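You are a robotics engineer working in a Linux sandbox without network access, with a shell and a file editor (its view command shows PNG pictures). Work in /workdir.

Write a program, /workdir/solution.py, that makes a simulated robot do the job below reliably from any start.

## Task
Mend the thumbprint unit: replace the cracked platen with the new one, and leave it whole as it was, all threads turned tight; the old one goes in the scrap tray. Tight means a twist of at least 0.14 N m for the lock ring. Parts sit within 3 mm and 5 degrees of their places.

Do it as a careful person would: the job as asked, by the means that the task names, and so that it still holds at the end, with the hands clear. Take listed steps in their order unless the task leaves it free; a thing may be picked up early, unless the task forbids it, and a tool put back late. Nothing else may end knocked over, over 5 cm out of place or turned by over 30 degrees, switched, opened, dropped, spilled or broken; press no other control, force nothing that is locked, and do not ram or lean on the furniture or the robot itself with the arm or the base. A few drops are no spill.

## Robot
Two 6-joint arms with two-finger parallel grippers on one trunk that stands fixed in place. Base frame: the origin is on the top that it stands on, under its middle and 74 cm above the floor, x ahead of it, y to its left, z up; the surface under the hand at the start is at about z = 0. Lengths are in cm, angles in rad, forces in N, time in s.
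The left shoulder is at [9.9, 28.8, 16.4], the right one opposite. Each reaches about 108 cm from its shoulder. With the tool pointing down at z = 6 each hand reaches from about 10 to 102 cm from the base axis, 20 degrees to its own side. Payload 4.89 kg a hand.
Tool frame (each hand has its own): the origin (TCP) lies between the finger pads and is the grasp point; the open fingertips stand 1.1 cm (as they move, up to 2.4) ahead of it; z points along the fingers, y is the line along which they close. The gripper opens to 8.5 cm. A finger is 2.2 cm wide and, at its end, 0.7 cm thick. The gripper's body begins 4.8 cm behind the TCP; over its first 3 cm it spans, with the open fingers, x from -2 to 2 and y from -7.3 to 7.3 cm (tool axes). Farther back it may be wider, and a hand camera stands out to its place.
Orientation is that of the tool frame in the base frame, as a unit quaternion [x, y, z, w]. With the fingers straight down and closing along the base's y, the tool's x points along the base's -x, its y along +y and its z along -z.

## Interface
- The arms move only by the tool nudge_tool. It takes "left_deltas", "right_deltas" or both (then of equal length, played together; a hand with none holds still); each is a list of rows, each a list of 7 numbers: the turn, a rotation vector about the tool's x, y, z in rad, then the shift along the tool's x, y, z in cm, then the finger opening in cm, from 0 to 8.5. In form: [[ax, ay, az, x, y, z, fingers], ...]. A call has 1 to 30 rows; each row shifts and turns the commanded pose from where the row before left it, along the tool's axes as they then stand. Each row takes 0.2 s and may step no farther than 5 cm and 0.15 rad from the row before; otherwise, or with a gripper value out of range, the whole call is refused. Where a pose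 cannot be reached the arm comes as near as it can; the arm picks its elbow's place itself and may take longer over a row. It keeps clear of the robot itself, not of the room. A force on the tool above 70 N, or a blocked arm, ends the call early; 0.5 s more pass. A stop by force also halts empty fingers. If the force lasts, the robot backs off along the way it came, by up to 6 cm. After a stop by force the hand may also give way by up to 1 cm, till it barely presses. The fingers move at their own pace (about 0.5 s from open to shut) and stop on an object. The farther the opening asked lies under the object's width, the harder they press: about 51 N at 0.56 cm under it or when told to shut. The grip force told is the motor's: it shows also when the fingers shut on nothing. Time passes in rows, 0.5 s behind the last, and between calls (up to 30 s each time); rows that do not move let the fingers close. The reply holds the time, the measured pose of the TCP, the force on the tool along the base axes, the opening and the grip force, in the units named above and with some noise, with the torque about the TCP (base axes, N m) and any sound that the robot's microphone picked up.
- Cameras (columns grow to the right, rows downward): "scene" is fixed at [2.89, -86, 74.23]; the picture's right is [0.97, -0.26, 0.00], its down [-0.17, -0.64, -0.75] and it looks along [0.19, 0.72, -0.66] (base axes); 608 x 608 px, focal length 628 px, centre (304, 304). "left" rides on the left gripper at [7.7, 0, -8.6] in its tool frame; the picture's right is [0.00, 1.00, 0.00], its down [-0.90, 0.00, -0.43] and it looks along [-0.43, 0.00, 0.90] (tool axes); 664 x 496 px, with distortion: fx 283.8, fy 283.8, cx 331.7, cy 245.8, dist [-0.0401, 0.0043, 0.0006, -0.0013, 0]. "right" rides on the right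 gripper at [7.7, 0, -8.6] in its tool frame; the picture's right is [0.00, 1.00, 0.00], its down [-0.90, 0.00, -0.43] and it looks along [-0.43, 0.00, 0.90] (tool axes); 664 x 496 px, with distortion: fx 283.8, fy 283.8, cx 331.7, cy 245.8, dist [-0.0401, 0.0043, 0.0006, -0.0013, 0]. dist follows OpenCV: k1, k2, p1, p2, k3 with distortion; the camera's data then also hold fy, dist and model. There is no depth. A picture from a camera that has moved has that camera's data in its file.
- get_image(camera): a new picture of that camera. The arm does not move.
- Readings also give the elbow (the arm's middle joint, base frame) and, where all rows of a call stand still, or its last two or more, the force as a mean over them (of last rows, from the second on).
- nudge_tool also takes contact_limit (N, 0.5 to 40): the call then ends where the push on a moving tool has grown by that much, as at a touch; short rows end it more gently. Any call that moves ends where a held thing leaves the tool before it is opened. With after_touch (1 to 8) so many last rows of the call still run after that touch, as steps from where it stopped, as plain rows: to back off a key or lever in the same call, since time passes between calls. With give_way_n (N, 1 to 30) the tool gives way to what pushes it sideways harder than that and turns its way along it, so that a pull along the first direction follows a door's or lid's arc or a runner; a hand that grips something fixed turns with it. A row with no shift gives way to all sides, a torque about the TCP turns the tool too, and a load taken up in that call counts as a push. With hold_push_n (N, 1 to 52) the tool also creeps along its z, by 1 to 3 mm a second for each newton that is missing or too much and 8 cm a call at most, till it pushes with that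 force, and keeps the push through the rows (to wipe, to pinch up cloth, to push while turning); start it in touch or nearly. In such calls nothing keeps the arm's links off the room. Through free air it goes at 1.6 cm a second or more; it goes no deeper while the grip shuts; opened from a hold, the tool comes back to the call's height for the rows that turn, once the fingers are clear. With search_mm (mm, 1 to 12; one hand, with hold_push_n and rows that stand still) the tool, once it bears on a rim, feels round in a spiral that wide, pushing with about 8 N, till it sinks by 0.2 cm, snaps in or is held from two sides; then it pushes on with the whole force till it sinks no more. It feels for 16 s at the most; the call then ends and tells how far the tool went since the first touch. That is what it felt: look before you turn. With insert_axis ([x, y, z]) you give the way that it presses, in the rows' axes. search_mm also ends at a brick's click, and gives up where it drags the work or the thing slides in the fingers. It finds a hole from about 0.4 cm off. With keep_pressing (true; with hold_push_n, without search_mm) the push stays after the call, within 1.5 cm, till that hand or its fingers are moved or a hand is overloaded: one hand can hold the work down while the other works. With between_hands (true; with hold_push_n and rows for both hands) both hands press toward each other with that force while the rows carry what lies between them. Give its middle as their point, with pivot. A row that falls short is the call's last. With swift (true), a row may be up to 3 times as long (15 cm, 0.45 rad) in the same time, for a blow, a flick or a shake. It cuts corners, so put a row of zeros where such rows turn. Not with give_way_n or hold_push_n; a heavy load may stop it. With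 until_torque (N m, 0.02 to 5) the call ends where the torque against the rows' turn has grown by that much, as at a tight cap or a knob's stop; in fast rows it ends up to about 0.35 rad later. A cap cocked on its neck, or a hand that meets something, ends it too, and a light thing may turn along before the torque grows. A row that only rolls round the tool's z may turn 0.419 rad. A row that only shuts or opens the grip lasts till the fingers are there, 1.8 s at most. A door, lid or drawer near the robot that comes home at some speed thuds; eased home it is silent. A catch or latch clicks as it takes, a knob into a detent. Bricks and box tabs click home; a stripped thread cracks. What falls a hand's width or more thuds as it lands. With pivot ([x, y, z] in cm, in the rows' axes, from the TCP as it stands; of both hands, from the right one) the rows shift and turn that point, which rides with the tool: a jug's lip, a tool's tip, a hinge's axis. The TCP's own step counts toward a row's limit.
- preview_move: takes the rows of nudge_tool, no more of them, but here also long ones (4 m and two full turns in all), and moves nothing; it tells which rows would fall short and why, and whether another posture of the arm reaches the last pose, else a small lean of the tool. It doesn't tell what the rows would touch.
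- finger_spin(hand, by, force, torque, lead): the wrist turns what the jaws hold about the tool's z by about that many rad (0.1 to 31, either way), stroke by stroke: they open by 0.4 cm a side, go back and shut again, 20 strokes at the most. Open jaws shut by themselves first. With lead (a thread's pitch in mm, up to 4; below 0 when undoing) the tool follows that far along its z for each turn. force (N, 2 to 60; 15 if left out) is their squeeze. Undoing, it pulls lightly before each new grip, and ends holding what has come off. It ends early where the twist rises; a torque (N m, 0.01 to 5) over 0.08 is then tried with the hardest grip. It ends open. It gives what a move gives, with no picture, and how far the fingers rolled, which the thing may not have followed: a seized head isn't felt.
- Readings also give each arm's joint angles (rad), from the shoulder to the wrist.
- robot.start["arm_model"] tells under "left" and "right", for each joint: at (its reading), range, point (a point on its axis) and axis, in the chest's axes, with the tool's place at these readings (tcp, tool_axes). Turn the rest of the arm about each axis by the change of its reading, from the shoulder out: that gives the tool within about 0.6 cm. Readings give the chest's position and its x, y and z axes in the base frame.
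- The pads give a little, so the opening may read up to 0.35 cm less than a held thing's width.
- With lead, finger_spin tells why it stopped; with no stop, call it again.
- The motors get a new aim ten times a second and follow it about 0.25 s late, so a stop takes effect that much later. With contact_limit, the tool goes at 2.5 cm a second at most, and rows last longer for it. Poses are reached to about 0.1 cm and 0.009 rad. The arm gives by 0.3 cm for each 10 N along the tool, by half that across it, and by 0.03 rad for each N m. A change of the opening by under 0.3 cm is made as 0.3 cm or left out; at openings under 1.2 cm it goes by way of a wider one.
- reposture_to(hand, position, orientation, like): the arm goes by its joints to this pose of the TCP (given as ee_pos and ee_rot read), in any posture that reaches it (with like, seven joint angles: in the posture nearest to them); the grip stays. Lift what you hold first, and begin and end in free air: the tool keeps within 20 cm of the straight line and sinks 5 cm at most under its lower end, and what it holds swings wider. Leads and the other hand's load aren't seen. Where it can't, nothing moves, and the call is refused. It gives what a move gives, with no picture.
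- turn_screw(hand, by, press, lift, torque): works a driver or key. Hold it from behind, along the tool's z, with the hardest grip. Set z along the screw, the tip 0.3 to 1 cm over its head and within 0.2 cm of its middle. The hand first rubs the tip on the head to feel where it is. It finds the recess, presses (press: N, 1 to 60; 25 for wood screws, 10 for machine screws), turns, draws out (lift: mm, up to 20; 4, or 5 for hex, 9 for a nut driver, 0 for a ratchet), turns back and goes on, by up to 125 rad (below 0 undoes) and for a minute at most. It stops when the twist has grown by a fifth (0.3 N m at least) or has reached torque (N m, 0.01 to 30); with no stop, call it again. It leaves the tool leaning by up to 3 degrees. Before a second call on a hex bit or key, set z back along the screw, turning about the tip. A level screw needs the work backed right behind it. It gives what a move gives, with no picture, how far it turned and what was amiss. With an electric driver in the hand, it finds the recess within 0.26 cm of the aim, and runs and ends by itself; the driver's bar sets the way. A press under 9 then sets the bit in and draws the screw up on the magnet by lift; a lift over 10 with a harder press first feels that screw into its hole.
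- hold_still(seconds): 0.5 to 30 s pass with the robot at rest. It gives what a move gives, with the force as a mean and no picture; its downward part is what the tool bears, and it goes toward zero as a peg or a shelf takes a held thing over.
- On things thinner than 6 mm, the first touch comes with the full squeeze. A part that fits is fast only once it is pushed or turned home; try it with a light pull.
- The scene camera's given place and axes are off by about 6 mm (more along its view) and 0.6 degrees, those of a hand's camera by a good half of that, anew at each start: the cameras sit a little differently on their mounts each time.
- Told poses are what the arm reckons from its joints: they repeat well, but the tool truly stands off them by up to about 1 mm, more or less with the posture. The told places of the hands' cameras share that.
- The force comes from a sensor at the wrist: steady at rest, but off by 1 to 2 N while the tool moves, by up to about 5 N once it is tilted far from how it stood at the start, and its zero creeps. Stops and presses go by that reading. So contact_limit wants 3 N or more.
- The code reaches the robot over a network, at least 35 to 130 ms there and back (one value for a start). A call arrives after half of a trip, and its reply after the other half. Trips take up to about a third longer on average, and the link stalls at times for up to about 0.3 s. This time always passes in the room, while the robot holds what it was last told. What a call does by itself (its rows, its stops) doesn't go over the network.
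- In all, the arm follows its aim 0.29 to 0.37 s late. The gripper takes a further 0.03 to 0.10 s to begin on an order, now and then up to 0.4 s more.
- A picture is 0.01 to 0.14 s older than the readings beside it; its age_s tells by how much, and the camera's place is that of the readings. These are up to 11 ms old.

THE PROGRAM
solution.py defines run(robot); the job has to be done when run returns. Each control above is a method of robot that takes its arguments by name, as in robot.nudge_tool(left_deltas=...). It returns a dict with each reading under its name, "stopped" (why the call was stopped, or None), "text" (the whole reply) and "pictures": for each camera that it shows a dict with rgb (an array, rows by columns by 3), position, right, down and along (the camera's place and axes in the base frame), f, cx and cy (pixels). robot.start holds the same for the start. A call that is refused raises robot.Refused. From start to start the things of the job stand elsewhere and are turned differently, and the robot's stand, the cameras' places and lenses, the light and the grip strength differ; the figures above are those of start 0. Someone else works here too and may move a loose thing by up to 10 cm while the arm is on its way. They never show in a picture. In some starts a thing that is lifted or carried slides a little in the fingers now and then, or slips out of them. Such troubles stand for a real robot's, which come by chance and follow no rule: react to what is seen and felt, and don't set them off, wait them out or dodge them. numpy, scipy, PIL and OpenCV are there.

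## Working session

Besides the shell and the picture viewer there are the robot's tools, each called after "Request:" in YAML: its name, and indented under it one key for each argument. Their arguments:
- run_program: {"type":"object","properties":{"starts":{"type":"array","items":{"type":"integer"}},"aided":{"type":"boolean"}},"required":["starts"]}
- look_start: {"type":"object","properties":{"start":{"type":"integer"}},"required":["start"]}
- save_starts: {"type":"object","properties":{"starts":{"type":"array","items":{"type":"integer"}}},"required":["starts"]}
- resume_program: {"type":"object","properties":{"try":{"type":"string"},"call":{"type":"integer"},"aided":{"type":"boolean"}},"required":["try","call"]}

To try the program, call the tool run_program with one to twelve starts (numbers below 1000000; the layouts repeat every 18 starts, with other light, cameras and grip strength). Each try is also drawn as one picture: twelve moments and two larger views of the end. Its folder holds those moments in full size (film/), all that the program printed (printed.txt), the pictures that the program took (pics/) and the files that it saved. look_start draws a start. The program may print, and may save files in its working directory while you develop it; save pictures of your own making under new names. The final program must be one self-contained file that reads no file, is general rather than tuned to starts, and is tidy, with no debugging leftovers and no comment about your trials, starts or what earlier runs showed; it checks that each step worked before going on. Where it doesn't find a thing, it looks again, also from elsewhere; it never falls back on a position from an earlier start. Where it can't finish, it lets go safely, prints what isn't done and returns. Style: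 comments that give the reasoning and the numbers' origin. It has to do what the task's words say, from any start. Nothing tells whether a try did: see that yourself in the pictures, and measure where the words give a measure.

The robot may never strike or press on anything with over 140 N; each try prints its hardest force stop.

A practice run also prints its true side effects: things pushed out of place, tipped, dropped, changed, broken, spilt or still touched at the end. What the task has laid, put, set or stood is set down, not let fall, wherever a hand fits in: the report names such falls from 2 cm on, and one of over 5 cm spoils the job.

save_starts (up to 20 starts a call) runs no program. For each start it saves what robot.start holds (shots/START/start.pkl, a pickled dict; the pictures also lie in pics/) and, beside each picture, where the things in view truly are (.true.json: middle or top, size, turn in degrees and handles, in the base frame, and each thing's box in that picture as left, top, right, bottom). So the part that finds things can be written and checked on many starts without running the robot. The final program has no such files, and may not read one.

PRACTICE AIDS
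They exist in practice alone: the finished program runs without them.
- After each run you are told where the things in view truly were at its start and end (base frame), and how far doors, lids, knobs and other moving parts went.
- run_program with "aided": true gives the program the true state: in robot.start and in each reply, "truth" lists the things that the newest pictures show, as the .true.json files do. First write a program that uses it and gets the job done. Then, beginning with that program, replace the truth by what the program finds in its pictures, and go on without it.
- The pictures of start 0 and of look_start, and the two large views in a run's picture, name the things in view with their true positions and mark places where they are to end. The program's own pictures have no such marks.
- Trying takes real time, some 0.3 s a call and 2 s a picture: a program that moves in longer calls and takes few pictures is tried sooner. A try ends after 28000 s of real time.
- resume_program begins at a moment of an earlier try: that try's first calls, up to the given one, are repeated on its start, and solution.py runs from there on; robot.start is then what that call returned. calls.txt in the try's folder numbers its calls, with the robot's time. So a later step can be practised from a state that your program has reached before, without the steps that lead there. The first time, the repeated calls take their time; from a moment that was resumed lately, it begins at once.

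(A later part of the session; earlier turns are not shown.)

```bash
cd /workdir && cut -c1-220 runs/011_start0/log.txt | head -50; grep -A12 'held' runs/011_start3/log.txt | cut -c1-220| head -30; grep -n "lift\|pull\|guide" runs/005_start1/printed.txt | cut -c1-200 | head -20
```

```text
   0.0 c0 STEP survey
   9.5 c5   v000 r [ 31.97 -16.03  33.97] -0.0 unit15.6,0.4,0.0/y-126 plat24.9,-15.1,0.0 ring15.6,0.4,5.6 guid15.6,0.4,5.0/y-126 old15.6,0.4,5.5 tray22.0,29.0,0.0
   9.5 c6   v001 l [31.97 15.97 34.03] 0.0 unit15.6,0.4,0.0/y-126 plat24.9,-15.1,0.0 ring15.6,0.4,5.6 guid15.6,0.4,5.0/y-126 old15.6,0.4,5.5 tray22.0,29.0,0.0
  14.7 c9   v002 r [ 20.01 -16.    34.04] -0.0 unit15.6,0.4,0.0/y-126 plat24.9,-15.1,0.0 ring15.6,0.4,5.6 guid15.6,0.4,5.0/y-126 old15.6,0.4,5.5 tray22.0,29.0,0.0
  14.7 c10   v003 l [19.97 16.02 34.01] 0.0 unit15.6,0.4,0.0/y-126 plat24.9,-15.1,0.0 ring15.6,0.4,5.6 guid15.6,0.4,5.0/y-126 old15.6,0.4,5.5 tray22.0,29.0,0.0
  18.3 c11 STEP calibrate
  21.2 c13   v004 r [14.99  0.21 23.92] 1.05 unit15.6,0.4,0.0/y-126 plat24.9,-15.1,0.0 ring15.6,0.4,5.6 guid15.6,0.4,5.0/y-126 old15.6,0.4,5.5 tray22.0,29.0,0.0
  26.9 c16   v005 r [15.67 -0.17 19.  ] -1.27 unit15.6,0.4,0.0/y-126 plat24.9,-15.1,0.0 ring15.6,0.4,5.6 guid15.6,0.4,5.0/y-126 old15.6,0.4,5.5 tray22.0,29.0,0.0
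  29.4 c19   v006 r [15.57 -0.11 12.97] -1.27 unit15.6,0.4,0.0/y-126 plat24.9,-15.1,0.0 ring15.6,0.4,5.6 guid15.6,0.4,5.0/y-126 old15.6,0.4,5.5 tray22.0,29.0,0.0
  33.6 c22   v007 r [15.56 -0.13 12.95] 0.23 unit15.6,0.4,0.0/y-126 plat24.9,-15.1,0.0 ring15.6,0.4,5.6 guid15.6,0.4,5.0/y-126 old15.6,0.4,5.5 tray22.0,29.0,0.0
  37.9 c25   v008 r [15.55 -0.17 12.98] 1.82 unit15.6,0.4,0.0/y-126 plat24.9,-15.1,0.0 ring15.6,0.4,5.6 guid15.6,0.4,5.0/y-126 old15.6,0.4,5.5 tray22.0,29.0,0.0
  42.0 c28   v009 r [15.56 -0.15 12.95] 3.34 unit15.6,0.4,0.0/y-126 plat24.9,-15.1,0.0 seal15.6,0.4,7.3 ring15.6,0.4,5.6 guid15.6,0.4,5.0/y-126 old15.6,0.4,5.5 tray22.0,29.0,0.0
  44.6 c31   v010 r [15.62 -0.23 19.09] 3.33 unit15.6,0.4,0.0/y-126 plat24.9,-15.1,0.0 ring15.6,0.4,5.6 guid15.6,0.4,5.0/y-126 old15.6,0.4,5.5 tray22.0,29.0,0.0
  48.7 c34   v011 r [15.59 -0.14 18.98] 1.83 unit15.6,0.4,0.0/y-126 plat24.9,-15.1,0.0 ring15.6,0.4,5.6 guid15.6,0.4,5.0/y-126 old15.6,0.4,5.5 tray22.0,29.0,0.0
  48.7 c34 calibrated [ 0.18  0.14  0.7  -0.01  0.    0.  ] 0.89
  48.7 c34 STEP remove_guide
  51.6 c37   v012 r [15.61  0.53 12.95] 2.5 unit15.6,0.4,0.0/y-126 plat24.9,-15.1,0.0 ring15.6,0.4,5.6 guid15.6,0.4,5.0/y-126 old15.6,0.4,5.5 tray22.0,29.0,0.0
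  51.6 c37 unit [15.64  0.49] 53.64 1.0
  62.7 c46   v013 r [15.62  0.44  8.26] 2.51 unit15.6,0.4,0.0/y-126 plat24.9,-15.1,0.0 ring15.6,0.4,5.6 guid15.6,0.4,5.0/y-126 old15.6,0.4,5.5 tray22.0,29.0,0.0
  62.7 c46 held finger guide [0.02 0.01 0.  ] 0.98 | free [-0.01  0.01  0.04] 0.51 0.88
  64.1 c47 lift 8.26 [-0.2  0.   1.2]
  65.2 c48 lift 8.26 [ 0.2  0.4 -1.7]
  66.3 c49 lift 8.26 [ 0.4  0.5 -4.9]
  67.5 c50 lift 8.26 [ 0.2  0.2 -8.8]
  68.6 c51 lift 8.26 [  0.6   0.6 -11.9]
  69.7 c52 lift 8.26 [  0.5   1.1 -15.5]
  70.8 c53 lift 8.29 [  0.2  -0.1 -17.3]
  71.9 c54 lift 8.45 [ -0.4  -0.1 -18.2]
  78.8 c59    STOP stopped in row 4 (right hand): the force on the tool passed its limit at 86 N (the readings are from after the stop); the commanded pose is now the measured one
  78.8 c59    SOUND pop
  80.3 c59 CRASH Traceback (most recent call last):
  File "solution.py", line 1122, in run
    try: _run(_Spy(robot))
         ~~~~^^^^^^^^^^^^^
  File "solution.py", line 1081, in run
    step()
    ~~~~^^
  File "solution.py", line 841, in remove_guide
    self.park()
    ~~~~~~~~~^^
  File "solution.py", line 816, in park
    self.travel(hand, shifted(tool, 2.5 * Z))
    ~~~~~~~~~~~^^^^^^^^^^^^^^^^^^^^^^^^^^^^^^
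  File "solution.py", line 654, in travel
    return hand.go(*way, target)
           ~~~~~~~^^^^^^^^^^^^^^
  File "solution.py", line 515, in go
    raise Trouble(f'the {self.side} hand could not get to {np.round(targets[-1][:3, 3])}')
<run_path>.Trouble: the right hand could not get to [27. 13.  6.]

  66.5 c46 held finger guide [0.   0.02 0.  ] 0.88 | free [-0.06  0.02  0.07] 1.49 0.81
  68.1 c47 lift 8.24 [ 1.9 -5.6  1. ]
  69.2 c48 lift 8.24 [ 2.6 -4.5 -2.7]
  70.4 c49 lift 8.24 [ 3.1 -4.4 -5.1]
  71.6 c50 lift 8.25 [ 4.2 -3.5 -8.4]
  72.7 c51 lift 8.26 [  4.1  -2.3 -10.8]
  73.9 c52 lift 8.25 [  2.5  -0.9 -14.1]
  75.0 c53 lift 8.26 [ -0.4   0.2 -18.8]
  76.2 c54 lift 8.45 [ -0.4   0.3 -19.3]
  84.9 c60    STOP stopped in row 2 (right hand): the force on the tool passed its limit at 81 N (the readings are from after the stop); the commanded pose is now the measured one
  84.9 c60    SOUND pop
  85.8 c60 CRASH Traceback (most recent call last):
  File "solution.py", line 1122, in run
13:lift t 36.7 [23.91, -4.51, 8.29] [-0.495, 0.869, 0.0, 0.0] F [1.9, -0.3, -0.1] M [0.19, 0.49, -0.07] gap 5.47 19.3 q [0.798, 0.009, 0.0, 2.3, 2.309, 1.571, -0.239] None
14:lift t 37.6 [23.91, -4.51, 8.29] [-0.495, 0.869, 0.0, -0.001] F [0.6, 0.3, -3.6] M [0.15, 0.17, -0.01] gap 5.47 19.4 q [0.798, 0.009, 0.0, 2.3, 2.309, 1.571, -0.239] None
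15:lift t 38.5 [23.92, -4.49, 8.59] [-0.495, 0.869, -0.002, 0.001] F [0.1, -0.5, -0.6] M [0.07, 0.0, -0.01] gap 5.47 19.7 q [0.799, 0.003, 0.0, 2.297, 2.302, 1.574, -0.237] None
16:lift t 39.4 [23.92, -4.48, 8.65] [-0.495, 0.869, -0.002, 0.001] F [0.0, -0.1, -0.5] M [0.01, -0.01, -0.01] gap 5.47 19.6 q [0.798, 0.002, 0.0, 2.297, 2.299, 1.574, -0.237] None
17:lift t 40.3 [23.92, -4.48, 8.75] [-0.495, 0.869, -0.002, 0.001] F [0.3, -0.1, -0.3] M [0.03, 0.03, -0.01] gap 5.47 19.7 q [0.798, 0.0, 0.0, 2.295, 2.295, 1.574, -0.237] None
18:lift t 41.2 [23.93, -4.49, 8.92] [-0.495, 0.869, -0.002, 0.001] F [0.1, -0.2, -0.4] M [0.03, -0.01, -0.02] gap 5.47 19.6 q [0.798, -0.003, 0.0, 2.293, 2.29, 1.574, -0.237] None
19:lift t 42.1 [23.95, -4.49, 9.02] [-0.495, 0.869, -0.002, 0.001] F [0.0, -0.4, -0.6] M [0.05, -0.02, -0.02] gap 5.47 20.4 q [0.798, -0.005, 0.0, 2.292, 2.286, 1.574, -0.237] None
20:lift t 43.0 [23.95, -4.49, 9.1] [-0.495, 0.869, -0.002, 0.001] F [0.1, -0.2, -0.5] M [0.03, -0.01, 0.0] gap 5.47 19.6 q [0.798, -0.007, 0.0, 2.29, 2.283, 1.574, -0.237] None
24:[{'name': 'thumbprint unit', 'centre': [24.0, -4.5, 3.2], 'size': [13.0, 12.0, 6.3], 'yaw': -31.0, 'tilt': 0, 'foot_top_z': [0.0, 6.3]}, {'name': 'platen', 'centre': [35.2, -17.4, 1.6], 'size': [2.
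```

```bash
cd /workdir && ls && ls dev dev/src runs && cat dev/build.sh && cat dev/src/a_head.py && cat dev/src/b_geo.py
```

```text
dev
pics
runs
shots
solution.py
start0
dev:
build.sh
debug.py
e1.py
e2.py
e3.py
e4.py
e5.py
e6.py
e7.py
geo.py
lib.py
lib2.py
mont.py
mounts.pkl
pm.py
src
t1.py
t2.py
t3.py
t4.py
t5.py
t6.py
t7.py
vis0.py
vt.py

dev/src:
a_head.py
b_geo.py
c_hand.py
d_job.py

runs:
002_start1
003_start0
004_start0
005_start1
006_start1
007_start1
008_start1
009_start1
010_start0
010_start1
010_start10
010_start11
010_start2
010_start3
010_start4
010_start5
010_start6
010_start7
010_start8
010_start9
011_start0
011_start3
#!/bin/bash
cd /workdir
if [ "$1" = final ]; then python3 dev/strip.py > solution.py; else cat dev/src/*.py dev/debug.py $1 > solution.py; fi
python3 -c "import ast;ast.parse(open('solution.py').read())" && wc -l solution.py
"""Replace the cracked platen of the thumbprint unit.

The unit is a stack: a square finger guide pushed on over a brass lock ring, which is screwed on over
a rubber seal, which clings to the glass of the platen, which lies loose in the neck. One hand takes
the stack apart and builds it again round the new platen. The other pulls the cracked platen out of
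the seal and lays it in the tray.

The fits leave about half a millimetre, far less than the hand cameras' mounts are known to. So the
working hand first finds its camera's true mount from views all round the unit. From then on each
thing is placed by fitting its outline to the edges in a picture, right before it is touched.

Units are cm, rad, N and N m. A pose is a 4 x 4 matrix in the base frame.
"""
from collections import namedtuple

import cv2
import numpy as np
from scipy.spatial.transform import Rotation


# ---------------------------------------------------------------------------------------------------
# Poses

X, Y, Z = np.eye(3)


def pose_of(place=(0, 0, 0), turn=(0, 0, 0)):
    """The pose at a place, turned by a rotation vector."""
    pose = np.eye(4)
    pose[:3, :3] = Rotation.from_rotvec(np.array(turn, float)).as_matrix()
    pose[:3, 3] = place
    return pose


def moved(pose, points):
    return np.asarray(points, float) @ pose[:3, :3].T + pose[:3, 3]


def shifted(pose, by):
    return pose_of(by) @ pose


def yaw_of(pose):
    return np.arctan2(pose[1, 0], pose[0, 0])


def lean_of(pose):
    """The angle between a pose's z and the vertical."""
    return np.arccos(np.clip(pose[2, 2], -1, 1))


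def wrapped(angle, period=2 * np.pi):
    return (angle + period / 2) % period - period / 2


def grid(half, step, first=X, second=Y):
    """The shifts of a square raster in the plane of two directions."""
    run = np.arange(-round(half / step), round(half / step) + 1) * step
    return (run[:, None, None] * first + run[None, :, None] * second).reshape(-1, 3)


# ---------------------------------------------------------------------------------------------------
# The things. Each is a list of convex shapes, from the top down, about the middle of its foot. The
# sizes were measured in close pictures, and between the fingers.

# cue: the step in red, green and blue on entering the outline (None: any step).
# solid: whether the shape hides those after it; a rim drawn on a face does not.
Shape = namedtuple('Shape', 'points cue solid')

DARK, BLUE, GREEN = (-0.4, -0.65, -0.65), (-0.7, -0.15, 0.7), (-0.8, 0.55, 0.25)
BRASS, ORANGE, RED = (0.5, 0.3, -0.8), (0.7, -0.25, -0.65), (0.5, -0.6, -0.6)


def drum(diameter, *heights):
    around = np.linspace(0, 2 * np.pi, 72, endpoint=False)
    return np.array([[diameter / 2 * np.cos(a), diameter / 2 * np.sin(a), z] for z in heights for a in around])


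def block(length, width, low, high, rounding=0.0):
    corners = np.array([[a * (length / 2 - rounding), b * (width / 2 - rounding), z]
                        for a in (-1, 1) for b in (-1, 1) for z in (low + rounding, high - rounding)])
    if not rounding:
        return corners
    ball = np.concatenate([drum(2 * np.cos(a), np.sin(a))[::6] for a in np.linspace(-np.pi / 2, np.pi / 2, 7)])
    return (corners[:, None] + rounding * ball).reshape(-1, 3)


def raised(shapes, by):
    return [shape._replace(points=shape.points + by * Z) for shape in shapes]


def rim(diameter, z):
    return Shape(drum(diameter, z), None, False)


def platen_shapes(cue):
    """A glass with a rounded edge on a metal foot, which mirrors its surroundings and so has no colour."""
    return [Shape(np.r_[drum(2.17, 1.8, 3.08), drum(1.98, 3.18)], cue, True), Shape(drum(2.78, 0, 1.8), None, True)]


# width: between the fingers.  period: the turn after which it looks the same (0: round).
# colour: a test on a pixel's log(green / red), log(blue / green) and log brightness against the table.
# grip: the TCP's height over the foot.  seat: the foot's height in the unit.
Thing = namedtuple('Thing', 'name shapes width height period colour grip seat', defaults=(0, 0))

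UNIT = Thing('unit', [Shape(block(8.04, 8.04, 1.33, 5.04, 0.46), BLUE, True), Shape(block(13, 12, 0, 1.47, 0.3), DARK, True)],
             13, 6.3, np.pi, lambda green, blue, light: (green + blue > 0.33) & (blue > 0.14))
TRAY = Thing('scrap tray', [Shape(block(13, 10, 0, 2.8, 0.3), RED, True)],
             13, 2.8, np.pi, lambda green, blue, light: (green < -0.5) & (blue > -0.45))
GUIDE = Thing('finger guide', [rim(2.73, 3.85), Shape(block(5.5, 5.5, 0, 3.85), DARK, True)],
              5.5, 3.85, np.pi / 2, lambda green, blue, light: (light < -0.3) & (abs(green + 0.1) < 0.22) & (abs(blue) < 0.3),
              grip=3.2, seat=5.0)
RING = Thing('lock ring', [rim(2.35, 2.85), Shape(drum(4.38, 0, 2.85), BRASS, True)],
             4.4, 2.85, 0, lambda green, blue, light: (green > -0.6) & (blue < -0.45), grip=3.0, seat=5.6)
# The fingertips stop just above the seal's foot, so that it can be set on the table.
SEAL = Thing('seal', [rim(2.29, 0.8), Shape(drum(3.4, 0, 0.8), ORANGE, True)],
             3.4, 0.8, 0, lambda green, blue, light: (green < -0.5) & (blue < -0.4), grip=2.52, seat=7.3)
# A platen is held by its metal foot, with the fingertips just above the 0.8 cm that sink into the neck.
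NEW = Thing('new platen', platen_shapes(GREEN),
            2.8, 3.2, 0, lambda green, blue, light: (green > 0.33) & (blue < -0.13), grip=3.4, seat=5.5)
OLD = Thing('cracked platen', platen_shapes(None),
            2.8, 3.2, 0, lambda green, blue, light: (abs(green + 0.1) < 0.17) & (abs(blue + 0.45) < 0.25), grip=3.4, seat=5.5)
WHOLE = UNIT._replace(shapes=raised(GUIDE.shapes[1:], GUIDE.seat) + UNIT.shapes)


# ---------------------------------------------------------------------------------------------------
# Pictures

# The hand camera's nominal pose in the tool frame, as the robot's readings give it.
CAMERA = pose_of((7.68, 0, -8.56), -np.radians(25.47) * Y) @ pose_of(turn=np.pi / 2 * Z)


def tip_ahead(opening):
    """How far the fingertips stand ahead of the TCP; they swing forward as they close."""
    return np.interp(opening, [0, 3.0, 4.4, 5.5, 8.5], [2.41, 2.39, 2.23, 2.04, 1.12])


class View:
    """A hand camera's picture, with the tool's pose and the camera's correction (mount) that go with it."""

    def __init__(self, picture, tcp, opening, mount):
        self.rgb = cv2.GaussianBlur(picture['rgb'].astype(np.float32), (0, 0), 0.7)
        self.focal = np.array([picture['f'], picture['fy']])
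        self.centre = np.array([picture['cx'], picture['cy']])
        self.lens = np.array(picture['dist'], float)
        self.opening = opening
        red, green, blue = np.log(cv2.GaussianBlur(self.rgb, (0, 0), 1.0) + 6).transpose(2, 0, 1)
        self.tints = green - red, blue - green, green - np.median(green[:250])  # the upper half is mostly table
        # The picture's axes have more digits than the tool's quaternion, but its place wanders by
        # over a millimetre against the TCP's, and it is by the TCP that the arm is steered.
        axes = Rotation.from_matrix(np.array([picture['right'], picture['down'], picture['along']]).T)
        self.tool = pose_of(tcp, axes.as_rotvec()) @ pose_of(turn=Rotation.from_matrix(CAMERA[:3, :3].T).as_rotvec())
        self.set_mount(mount)

    def set_mount(self, mount):
        self.camera = self.tool @ CAMERA @ pose_of(mount[:3], mount[3:])

    def project(self, points):
        seen = (points - self.camera[:3, 3]) @ self.camera[:3, :3]
        x, y = (seen[..., k] / np.maximum(seen[..., 2], 0.5) for k in (0, 1))
        r = np.minimum(x * x + y * y, 4.0)  # beyond the picture's corners the lens formula folds back
        k1, k2, p1, p2, k3 = self.lens
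        bent = np.stack([x * k + 2 * p1 * x * y + p2 * (r + 2 * x * x),
                         y * k + 2 * p2 * x * y + p1 * (r + 2 * y * y)], -1)
        return bent * self.focal + self.centre

    def at_height(self, pixels, z):
        """Where the rays through these pixels come down to the height z."""
        flat = (np.reshape(pixels, (-1, 1, 2)) - self.centre) / self.focal
        flat = cv2.undistortPoints(flat, np.eye(3), self.lens)[:, 0]
        rays = np.c_[flat, np.ones(len(flat))] @ self.camera[:3, :3].T
        return self.camera[:3, 3] + rays * ((z - self.camera[2, 3]) / np.minimum(rays[:, 2:], -0.05))

    def cover(self, mask, points, margin=3):
        hull = cv2.convexHull(np.round(self.project(points)).astype(np.int32))
        cv2.fillConvexPoly(mask, hull, 1)
        if margin:
            cv2.polylines(mask, [hull], True, 1, 2 * margin)
        return mask

    def hidden(self, *clouds):
        """A mask of the picture's border, the gripper, and what these point clouds span."""
        mask = np.ones(self.rgb.shape[:2], np.uint8)
        mask[4:-4, 4:-4] = 0
        half, tip = self.opening / 2, tip_ahead(self.opening)
        pad = [[x, y, z] for x in (-1.15, 1.15) for y in (half, half + 0.8) for z in (tip, tip - 4)]
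        link = [[x, half + y, tip - 1.6] for x in (-1.2, 1.2) for y in (0.7, 1.4)]
        link += [[x, y, z] for x in (-2, 2) for y, z in ((half + 0.2, tip - 4.2), (half + 3.5, tip - 4.2), (7.5, -5.5))]
        for side in ([1, 1, 1], [1, -1, 1]):
            self.cover(mask, moved(self.tool, np.multiply(pad, side)))
            self.cover(mask, moved(self.tool, np.multiply(link, side)))
        self.cover(mask, moved(self.tool, block(4, 15, -7, -5.2)))
        for cloud in clouds:
            self.cover(mask, cloud, 5)
        return mask

    def bare_table(self):
        """Where the picture shows the teal table top, or a glare so wide and even that only it can be."""
        green, blue, light = self.tints
        teal = (green > 0.025) & (green < 0.33) & (blue > -0.2) & (blue < 0.1) & (light > -0.7)
        glare = cv2.erode(self.rgb[..., 1], np.ones((15, 15))) > 215
        return cv2.morphologyEx((teal | glare).astype(np.uint8), cv2.MORPH_OPEN, np.ones((9, 9))) > 0


def lookup(image, pixels):
    """The image's nearest values; pixels outside take those of its border."""
    pixels = np.clip(np.round(pixels).astype(int), 0, [image.shape[1] - 1, image.shape[0] - 1])
    return image[pixels[..., 1], pixels[..., 0]]


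# ---------------------------------------------------------------------------------------------------
# Fitting outlines to edges

def outline(view, shapes, pose, mask):
    """Points every 3 px along the visible outlines: their places on the thing, outward normals and cues."""
    mask = mask.copy()
    found = []
    for shape in shapes:
        cloud = moved(pose, shape.points)
        pixels = view.project(cloud)
        first = cv2.convexHull(pixels.astype(np.float32), returnPoints=False)[:, 0]
        second = np.roll(first, -1)
        sides = pixels[second] - pixels[first]
        lengths = np.linalg.norm(sides, axis=1) + 1e-9
        ends = np.cumsum(lengths)
        along = np.arange(1.5, min(ends[-1], 3000), 3.0)
        k = np.searchsorted(ends, along)
        rest = ((ends[k] - along) / lengths[k])[:, None]
        points = shape.points[first[k]] * rest + shape.points[second[k]] * (1 - rest)
        normals = np.c_[sides[k, 1], -sides[k, 0]] / lengths[k, None]
        cues = np.tile(shape.cue or (0, 0, 0), (len(k), 1))
        found.append(np.c_[points, normals, cues][lookup(mask, view.project(moved(pose, points))) == 0])
        if shape.solid:
            view.cover(mask, cloud)
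    return np.split(np.concatenate(found), [3, 5], axis=1)


def contrast(steps, cues):
    """How strong colour steps (..., point, rgb) are in the sense of each point's cue."""
    return np.where(cues.any(axis=1), (steps * cues).sum(-1), 0.7 * np.linalg.norm(steps, axis=-1))


def nearest_edges(view, pixels, normals, cues, reach):
    """For each outline point the best edge within reach (px) across it, and a weight for its strength."""
    run = np.arange(-reach - 1.5, reach + 1.6, 0.5)
    across = pixels + run[:, None, None] * normals
    profile = np.mean([cv2.remap(view.rgb, (across + side * normals[:, ::-1] * [-1, 1]).astype(np.float32), None,
                                 cv2.INTER_LINEAR) for side in (-1.2, 0, 1.2)], axis=0)
    strength = contrast(profile[:-2] - profile[2:], cues)
    before, here, after = strength[:-2], strength[1:-1], strength[2:]
    peaks = np.where((here >= before) & (here > after), here, 0)
    best = np.argmax(peaks * np.exp(-0.5 * (run[2:-2, None] / reach) ** 2), axis=0), np.arange(len(pixels))
    bend = np.minimum(before[best] - 2 * here[best] + after[best], -1e-6)
    offset = run[2:-2][best[0]] + 0.25 * np.clip((before[best] - after[best]) / bend, -1, 1)
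    # Grain makes steps of up to 2 grey levels a pixel; from 6 on an edge is beyond doubt.
    return pixels + offset[:, None] * normals, np.clip((peaks[best] - 2) / 4, 0, 1)


def coarse(view, shapes, poses, shifts, mask):
    """Of these poses, each tried at all these shifts, the one whose outline lies on the most edge."""
    soft = cv2.GaussianBlur(view.rgb, (0, 0), 1.2)
    slopes = np.stack(np.gradient(soft, axis=(1, 0)), axis=2)
    slopes[mask > 0] = 0
    best, most = poses[0], -1
    for pose in poses:
        points, normals, cues = outline(view, shapes, pose, mask)
        if len(points) < 10:
            continue
        steps = -np.einsum('spac,pa->spc', lookup(slopes, view.project(moved(pose, points) + shifts[:, None])), normals)
        scores = np.sqrt(np.clip(contrast(steps, cues) - 1, 0, 12)).mean(axis=1)
        if scores.max() > most:
            best, most = shifted(pose, shifts[scores.argmax()]), scores.max()
    return best


def fit(views, masks, shapes, pose, spread, mount=None, reaches=(5, 3, 2, 1.5)):
    """Move a pose till its outline lies on the edges in all these views.

    spread says how far it may plausibly shift along and turn about its own axes (0: not at all). With
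    a mount, that is corrected too, in place. Returns the pose and the share of the outline that has an
    edge within a pixel.
    """
    # The mounts are told to be off by a good 3 mm and 0.3 degrees.
    spread = np.r_[spread, [0.4] * 3 + [0.006] * 3 if mount is not None else []]
    free = np.flatnonzero(spread)
    change = np.zeros(len(spread))

    def posed(change):
        if mount is not None:
            for view in views:
                view.set_mount(mount + change[6:])
        return pose @ pose_of(change[:3], change[3:6])

    def misses(change):
        now = posed(change)
        return np.concatenate([((view.project(moved(now, points)) - edges) * normals).sum(axis=1)
                               for view, points, normals, edges, _ in pairs])

    for reach in reaches:
        now, pairs = posed(change), []
        for view, mask in zip(views, masks):
            points, normals, cues = outline(view, shapes, now, mask)
            if len(points) >= 10:
                pairs.append((view, points, normals,
                              *nearest_edges(view, view.project(moved(now, points)), normals, cues, reach)))
        if not pairs:
            return pose, 0.0
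        sure = np.concatenate([pair[-1] for pair in pairs])
        for _ in range(4):  # Gauss-Newton steps in units of the spread, with stray edges weighted down
            miss = misses(change)
            slope = np.stack([(misses(change + 1e-3 * spread * np.eye(len(spread))[k]) - miss) * 1e3 for k in free], 1)
            weight = sure / (1 + (miss / max(0.4, reach / 3)) ** 2)
            change[free] -= spread[free] * np.linalg.solve(slope.T @ (slope * weight[:, None]) + np.eye(len(free)),
                                                           slope.T @ (miss * weight) + change[free] / spread[free])
    share = np.mean((np.abs(misses(change)) < 1.0) & (sure > 0.25))
    pose = posed(change)
    if mount is not None:
        mount += change[6:]
    return pose, share


# ---------------------------------------------------------------------------------------------------
# Finding things

def standing(thing):
    """How a thing on the table may differ from a guess: by its place, and by its yaw unless it is round."""
    return [1, 1, 0, 0, 0, 0.1 if thing.period else 0]


def sightings(view, thing, mask):
    """The poses at which this picture shows the thing standing on the table, each with its share of edge."""
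    patches = cv2.morphologyEx((thing.colour(*view.tints) & (mask == 0)).astype(np.uint8), cv2.MORPH_OPEN, np.ones((2, 2)))
    count, _, stats, centres = cv2.connectedComponentsWithStats(cv2.morphologyEx(patches, cv2.MORPH_CLOSE, np.ones((9, 9))))
    found = []
    for k in range(1, count):
        middle = view.at_height(centres[k], 0.6 * thing.height)[0]
        distance = np.linalg.norm(middle - view.camera[:3, 3])
        pixel = distance / view.focal[0]
        size = np.sqrt(stats[k, cv2.CC_STAT_AREA]) * pixel
        if distance > 75 or not 0.22 * thing.width < size < 1.8 * thing.width:
            continue
        poses = [pose_of(middle * [1, 1, 0], yaw * Z) for yaw in np.arange(0, thing.period or 0.1, np.pi / 24)]
        pose = coarse(view, thing.shapes, poses, grid(0.5 + 0.2 * thing.width, max(2.5 * pixel, 0.03 * thing.width)), mask)
        pose, share = fit([view], [mask], thing.shapes, pose, standing(thing))
        # The leaflet has pictures of all the parts; the real ones have table round them.
        near = area_of(view, thing, pose, 8)
        around = (area_of(view, thing, pose, 24) > near) & (mask == 0)
        if share > 0.45 and coloured(view, thing, pose, mask) > 0.1 and view.bare_table()[around].sum() > 0.2 * around.sum():
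            found.append((share, pose))
    return sorted(found, key=lambda sighting: -sighting[0])


def cloud_of(thing, pose):
    return moved(pose, np.concatenate([shape.points for shape in thing.shapes]))


def area_of(view, thing, pose, margin=0):
    return view.cover(np.zeros(view.rgb.shape[:2], np.uint8), cloud_of(thing, pose), margin) > 0


def coloured(view, thing, pose, mask):
    """The share of a thing's visible area that has its colour; 0 if most of the thing is hidden."""
    inside = area_of(view, thing, pose)
    visible = inside & (mask == 0)
    return thing.colour(*view.tints)[visible].mean() if visible.sum() > 0.4 * inside.sum() else 0.0


class Table:
    """A map in cells of 1 cm: where bare table has been seen, and where only something else."""

    CELLS = np.stack([*np.meshgrid(np.arange(-15.0, 70), np.arange(-60.0, 61), indexing='ij'), np.zeros((85, 121))], -1)

    def __init__(self):
        self.seen = np.zeros(self.CELLS.shape[:2], bool)
        self.bare = self.seen.copy()

    def add(self, view):
        # One ray that reaches the table proves a cell bare, whatever hides it from other sides.
        pixels = view.project(self.CELLS)
        seen = (lookup(view.hidden(), pixels) == 0) & ((self.CELLS - view.camera[:3, 3]) @ view.camera[:3, 2] > 5)
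        self.seen |= seen
        self.bare |= seen & lookup(view.bare_table(), pixels)

    def strange(self, known):
        """The cells taken by anything 3 cm wide that is none of the known (place, radius) things."""
        taken = self.seen & ~self.bare
        for place, radius in known:
            taken &= np.linalg.norm(self.CELLS - place * [1, 1, 0], axis=-1) > radius
        return cv2.morphologyEx(taken.astype(np.uint8), cv2.MORPH_OPEN, np.ones((3, 3))) > 0
```

```bash
cd /workdir && cat dev/src/c_hand.py && cat dev/debug.py
```

```text
# ---------------------------------------------------------------------------------------------------
# The hands

class Trouble(Exception):
    """A step has not worked."""


class Slipped(Trouble):
    """A held thing has left the fingers."""


DOWN = pose_of(turn=np.pi * Y)
WRIST = 2.85  # the wrist rolls 3.05 rad either way from its middle

# The hand as balls (x, y, z, radius) in the tool frame: knuckles, body, flange, camera.
HAND_BALLS = np.array([[0, -5, -5, 2.3], [0, 5, -5, 2.3], [0, 0, -10, 4.5], [0, 0, -17, 4.5], [7.7, 0, -10, 3.5]])


def tool_at(place, heading, pitch=0.0):
    """Fingers down and the camera looking along the heading; a pitch tips the fingers that way too."""
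    return pose_of(place, heading * Z) @ pose_of(turn=-pitch * Y) @ DOWN


def heading_of(tool):
    turn = Rotation.from_matrix((tool @ DOWN)[:3, :3]).as_quat()
    return 2 * np.arctan2(turn[2], turn[3])


def turned(pose, angle, about=None):
    """A pose turned about the vertical through its own place, or through another."""
    place = pose[:3, 3] if about is None else about
    return pose_of(place, angle * Z) @ shifted(pose, -place)


class Hand:
    def __init__(self, robot, side, readings):
        self.robot, self.side, self.readings = robot, side, readings
        self.base = np.array(robot.start['arm_model'][side]['point'][0]) * [1, 1, 0]
        self.outward = np.sign(self.base[1])
        self.mount = np.zeros(6)
        self.opening = 8.5
        self.held = None   # the thing in the fingers,
        self.grasp = None  # and its pose in the tool frame

    def reads(self, name):
        return np.array(self.readings[f'{self.side}_{name}'], float)

    @property
    def pose(self):
        return pose_of(self.reads('ee_pos'), Rotation.from_quat(self.reads('ee_rot')).as_rotvec())

    @property
    def load(self):
        return self.pose @ self.grasp

    def middle(self, place):
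        """The heading that leaves the wrist mid-range: the arm's plane passes 13.3 cm beside the tool."""
        away = (place - self.base)[:2]
        return np.arctan2(away[1], away[0]) + self.outward * np.arcsin(min(1, 13.3 / np.linalg.norm(away)))

    def heading(self, tool):
        """A pose's heading, counted so that the wrist gets there without passing its stop."""
        middle = self.middle(tool[:3, 3])
        return middle + wrapped(heading_of(tool) - middle)

    def can_head(self, heading, place):
        return abs(wrapped(heading - self.middle(place))) < WRIST

    def path(self, start, end, step=3.0):
        first, last = self.heading(start), self.heading(end)
        tilts = [Rotation.from_matrix((turned(tool, -heading) @ DOWN)[:3, :3]).as_rotvec()
                 for tool, heading in ((start, first), (end, last))]
        way = end[:3, 3] - start[:3, 3]
        count = int(max(np.linalg.norm(way) / step, (abs(last - first) + np.linalg.norm(tilts[1] - tilts[0])) / 0.14)) + 1
        return [pose_of(start[:3, 3] + s * way, (first + s * (last - first)) * Z)
                @ pose_of(turn=tilts[0] + s * (tilts[1] - tilts[0])) @ DOWN for s in np.linspace(0, 1, count + 1)]

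    def rows(self, poses):
        steps = [np.linalg.inv(before) @ after for before, after in zip(poses, poses[1:])]
        return [[*Rotation.from_matrix(step[:3, :3]).as_rotvec(), *step[:3, 3]] for step in steps]

    def deltas(self, rows):
        return {f'{self.side}_deltas': [[*map(float, row), float(self.opening)] for row in rows]}

    def play(self, rows, **options):
        """Run rows of six numbers; returns why they were stopped, if they were."""
        for k in range(0, len(rows), 30):
            reply = self.robot.nudge_tool(**self.deltas(rows[k:k + 30]), **options)
            self.readings.update(reply)
            if self.held and not self.grips(self.held):
                thing, self.held = self.held, None
                raise Slipped(f'the {thing.name} slipped out of the fingers')
            if reply['stopped']:
                return reply['stopped']
        return None

    def rest(self, rows=2, **options):
        return self.play([np.zeros(6)] * rows, **options)

    def grips(self, thing):
        # Empty fingers either shut, or stop at the opening asked and press on nothing.
        return self.reads('finger_gap') > 0.6 * thing.width and self.reads('finger_force') > 6

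    def fingers(self, opening):
        self.opening = opening
        self.rest(1)

    def release(self, opening):
        self.held = None
        self.fingers(opening)

    def go(self, *targets, step=3.0):
        """Move through free air, and make sure of having arrived."""
        poses = [self.pose]
        for target in targets:
            poses += self.path(poses[-1], target, step)[1:]
        stopped = self.play(self.rows(poses) + [np.zeros(6)])
        for _ in range(2):  # a long way, or one begun under load, ends a few millimetres off
            if stopped or self.off(targets[-1]) < 0.2:
                break
            stopped = self.play(self.rows(self.path(self.pose, targets[-1], 1.0)) + [np.zeros(6)])
        if stopped or self.off(targets[-1]) > 0.4:
            raise Trouble(f'the {self.side} hand could not get to {np.round(targets[-1][:3, 3])}')

    def off(self, target):
        """How far the hand is from a pose, taken at the TCP and 3 cm ahead of it."""
        return np.linalg.norm(moved(self.pose, [0 * Z, 3 * Z]) - moved(target, [0 * Z, 3 * Z]), axis=1).max()

    def settle(self, target):
        """Take up the joints' play of about a millimetre, by adding what is missing till it is gone."""
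        for _ in range(5):
            if self.off(target) < 0.03:
                break
            self.play(self.rows(self.path(self.pose, target, 1.0)) + [np.zeros(6)])

    def feel(self, way, limit, step=0.2):
        """Shift the hand by a vector; returns whether it met a force of limit first."""
        start = self.pose
        return bool(self.play(self.rows(self.path(start, shifted(start, way), step)), contact_limit=limit))

    def reaches(self, *targets):
        """Whether the arm can go on through these poses; it knows its own body, but not the room."""
        poses = [self.pose]
        for target in targets:
            way = self.path(poses[-1], target)
            poses += [way[k] for k in np.unique(np.linspace(0, len(way) - 1, 7).astype(int))[1:]]
        return not any('fall short' in key for key in self.robot.preview_move(**self.deltas(self.rows(poses))))

    def look(self):
        picture = self.robot.get_image(camera=self.side)['pictures'][self.side]
        return View(picture, self.reads('ee_pos'), float(self.reads('finger_gap')), self.mount)


# ===== development hooks =====
import pickle, traceback
np.set_printoptions(precision=2, suppress=True, linewidth=250)
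_log = open('log.txt', 'w'); _n = [0]; _state = {}
def note(*a):
    f = lambda x: round(float(x), 2) if isinstance(x, (float, np.floating)) else x
    print(f"{_state['r'].get('time', 0):6.1f} c{_state.get('calls', 0)}", *map(f, a), file=_log, flush=True)
def _look(self):
    got = self.robot.get_image(camera=self.side); picture = got['pictures'][self.side]
    pic = dict(picture); pic['truth'] = got.get('truth'); pic['cam'] = self.side; pic['mount'] = self.mount.copy()
    pic['reply'] = {k: v for k, v in self.readings.items() if k not in ('pictures', 'arm_model', 'truth')}
    pic['held'] = self.held and self.held.name; pic['grasp'] = self.grasp
    pic['rgb'] = cv2.imencode('.png', pic['rgb'])[1]
    pickle.dump(pic, open(f'v{_n[0]:03d}.pkl', 'wb'))
    t = {x['name']: x for x in got.get('truth') or []}
    note(f'  v{_n[0]:03d}', self.side[0], self.pose[:3, 3], round(self.heading(self.pose), 2), ' '.join(
        f"{k.split()[-1][:4] if k != 'cracked platen' else 'old'}{x['centre'][0]},{x['centre'][1]},{x['foot_top_z'][0]}" + (f"/t{x['tilt']}" if x['tilt'] else '') + (f"/y{x['yaw']:.0f}" if k in ('thumbprint unit', 'finger guide') else '')
        for k, x in t.items() if 'centre' in x and k not in ('leaflet',)))
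    _n[0] += 1
    return View(picture, self.reads('ee_pos'), float(self.reads('finger_gap')), self.mount)
Hand.look = _look
class _Spy:
    def __init__(s, robot): s._r = robot; s.start = robot.start; s.Refused = robot.Refused
    def __getattr__(s, name):
        def call(**kw):
            _state['calls'] = _state.get('calls', 0) + 1
            got = getattr(s._r, name)(**kw)
            if got.get('stopped') and not (kw.get('contact_limit') and 'contact' in got['stopped'][:60]): note('   STOP', got['stopped'][:200])
            for k in got:
                if 'sound' in k or 'heard' in k: note('   SOUND', got[k])
            return got
        return call
_init = Hand.__init__
def _hinit(self, robot, side, readings): _init(self, robot, side, readings); _state['r'] = readings
Hand.__init__ = _hinit
_run = run
def run(robot):
    try: _run(_Spy(robot))
    except Exception as e:
        note('CRASH', traceback.format_exc()); print('CRASH', repr(e))
    print('time', _state['r']['time'], 'calls', _state['calls'], 'pics', _n[0])
```

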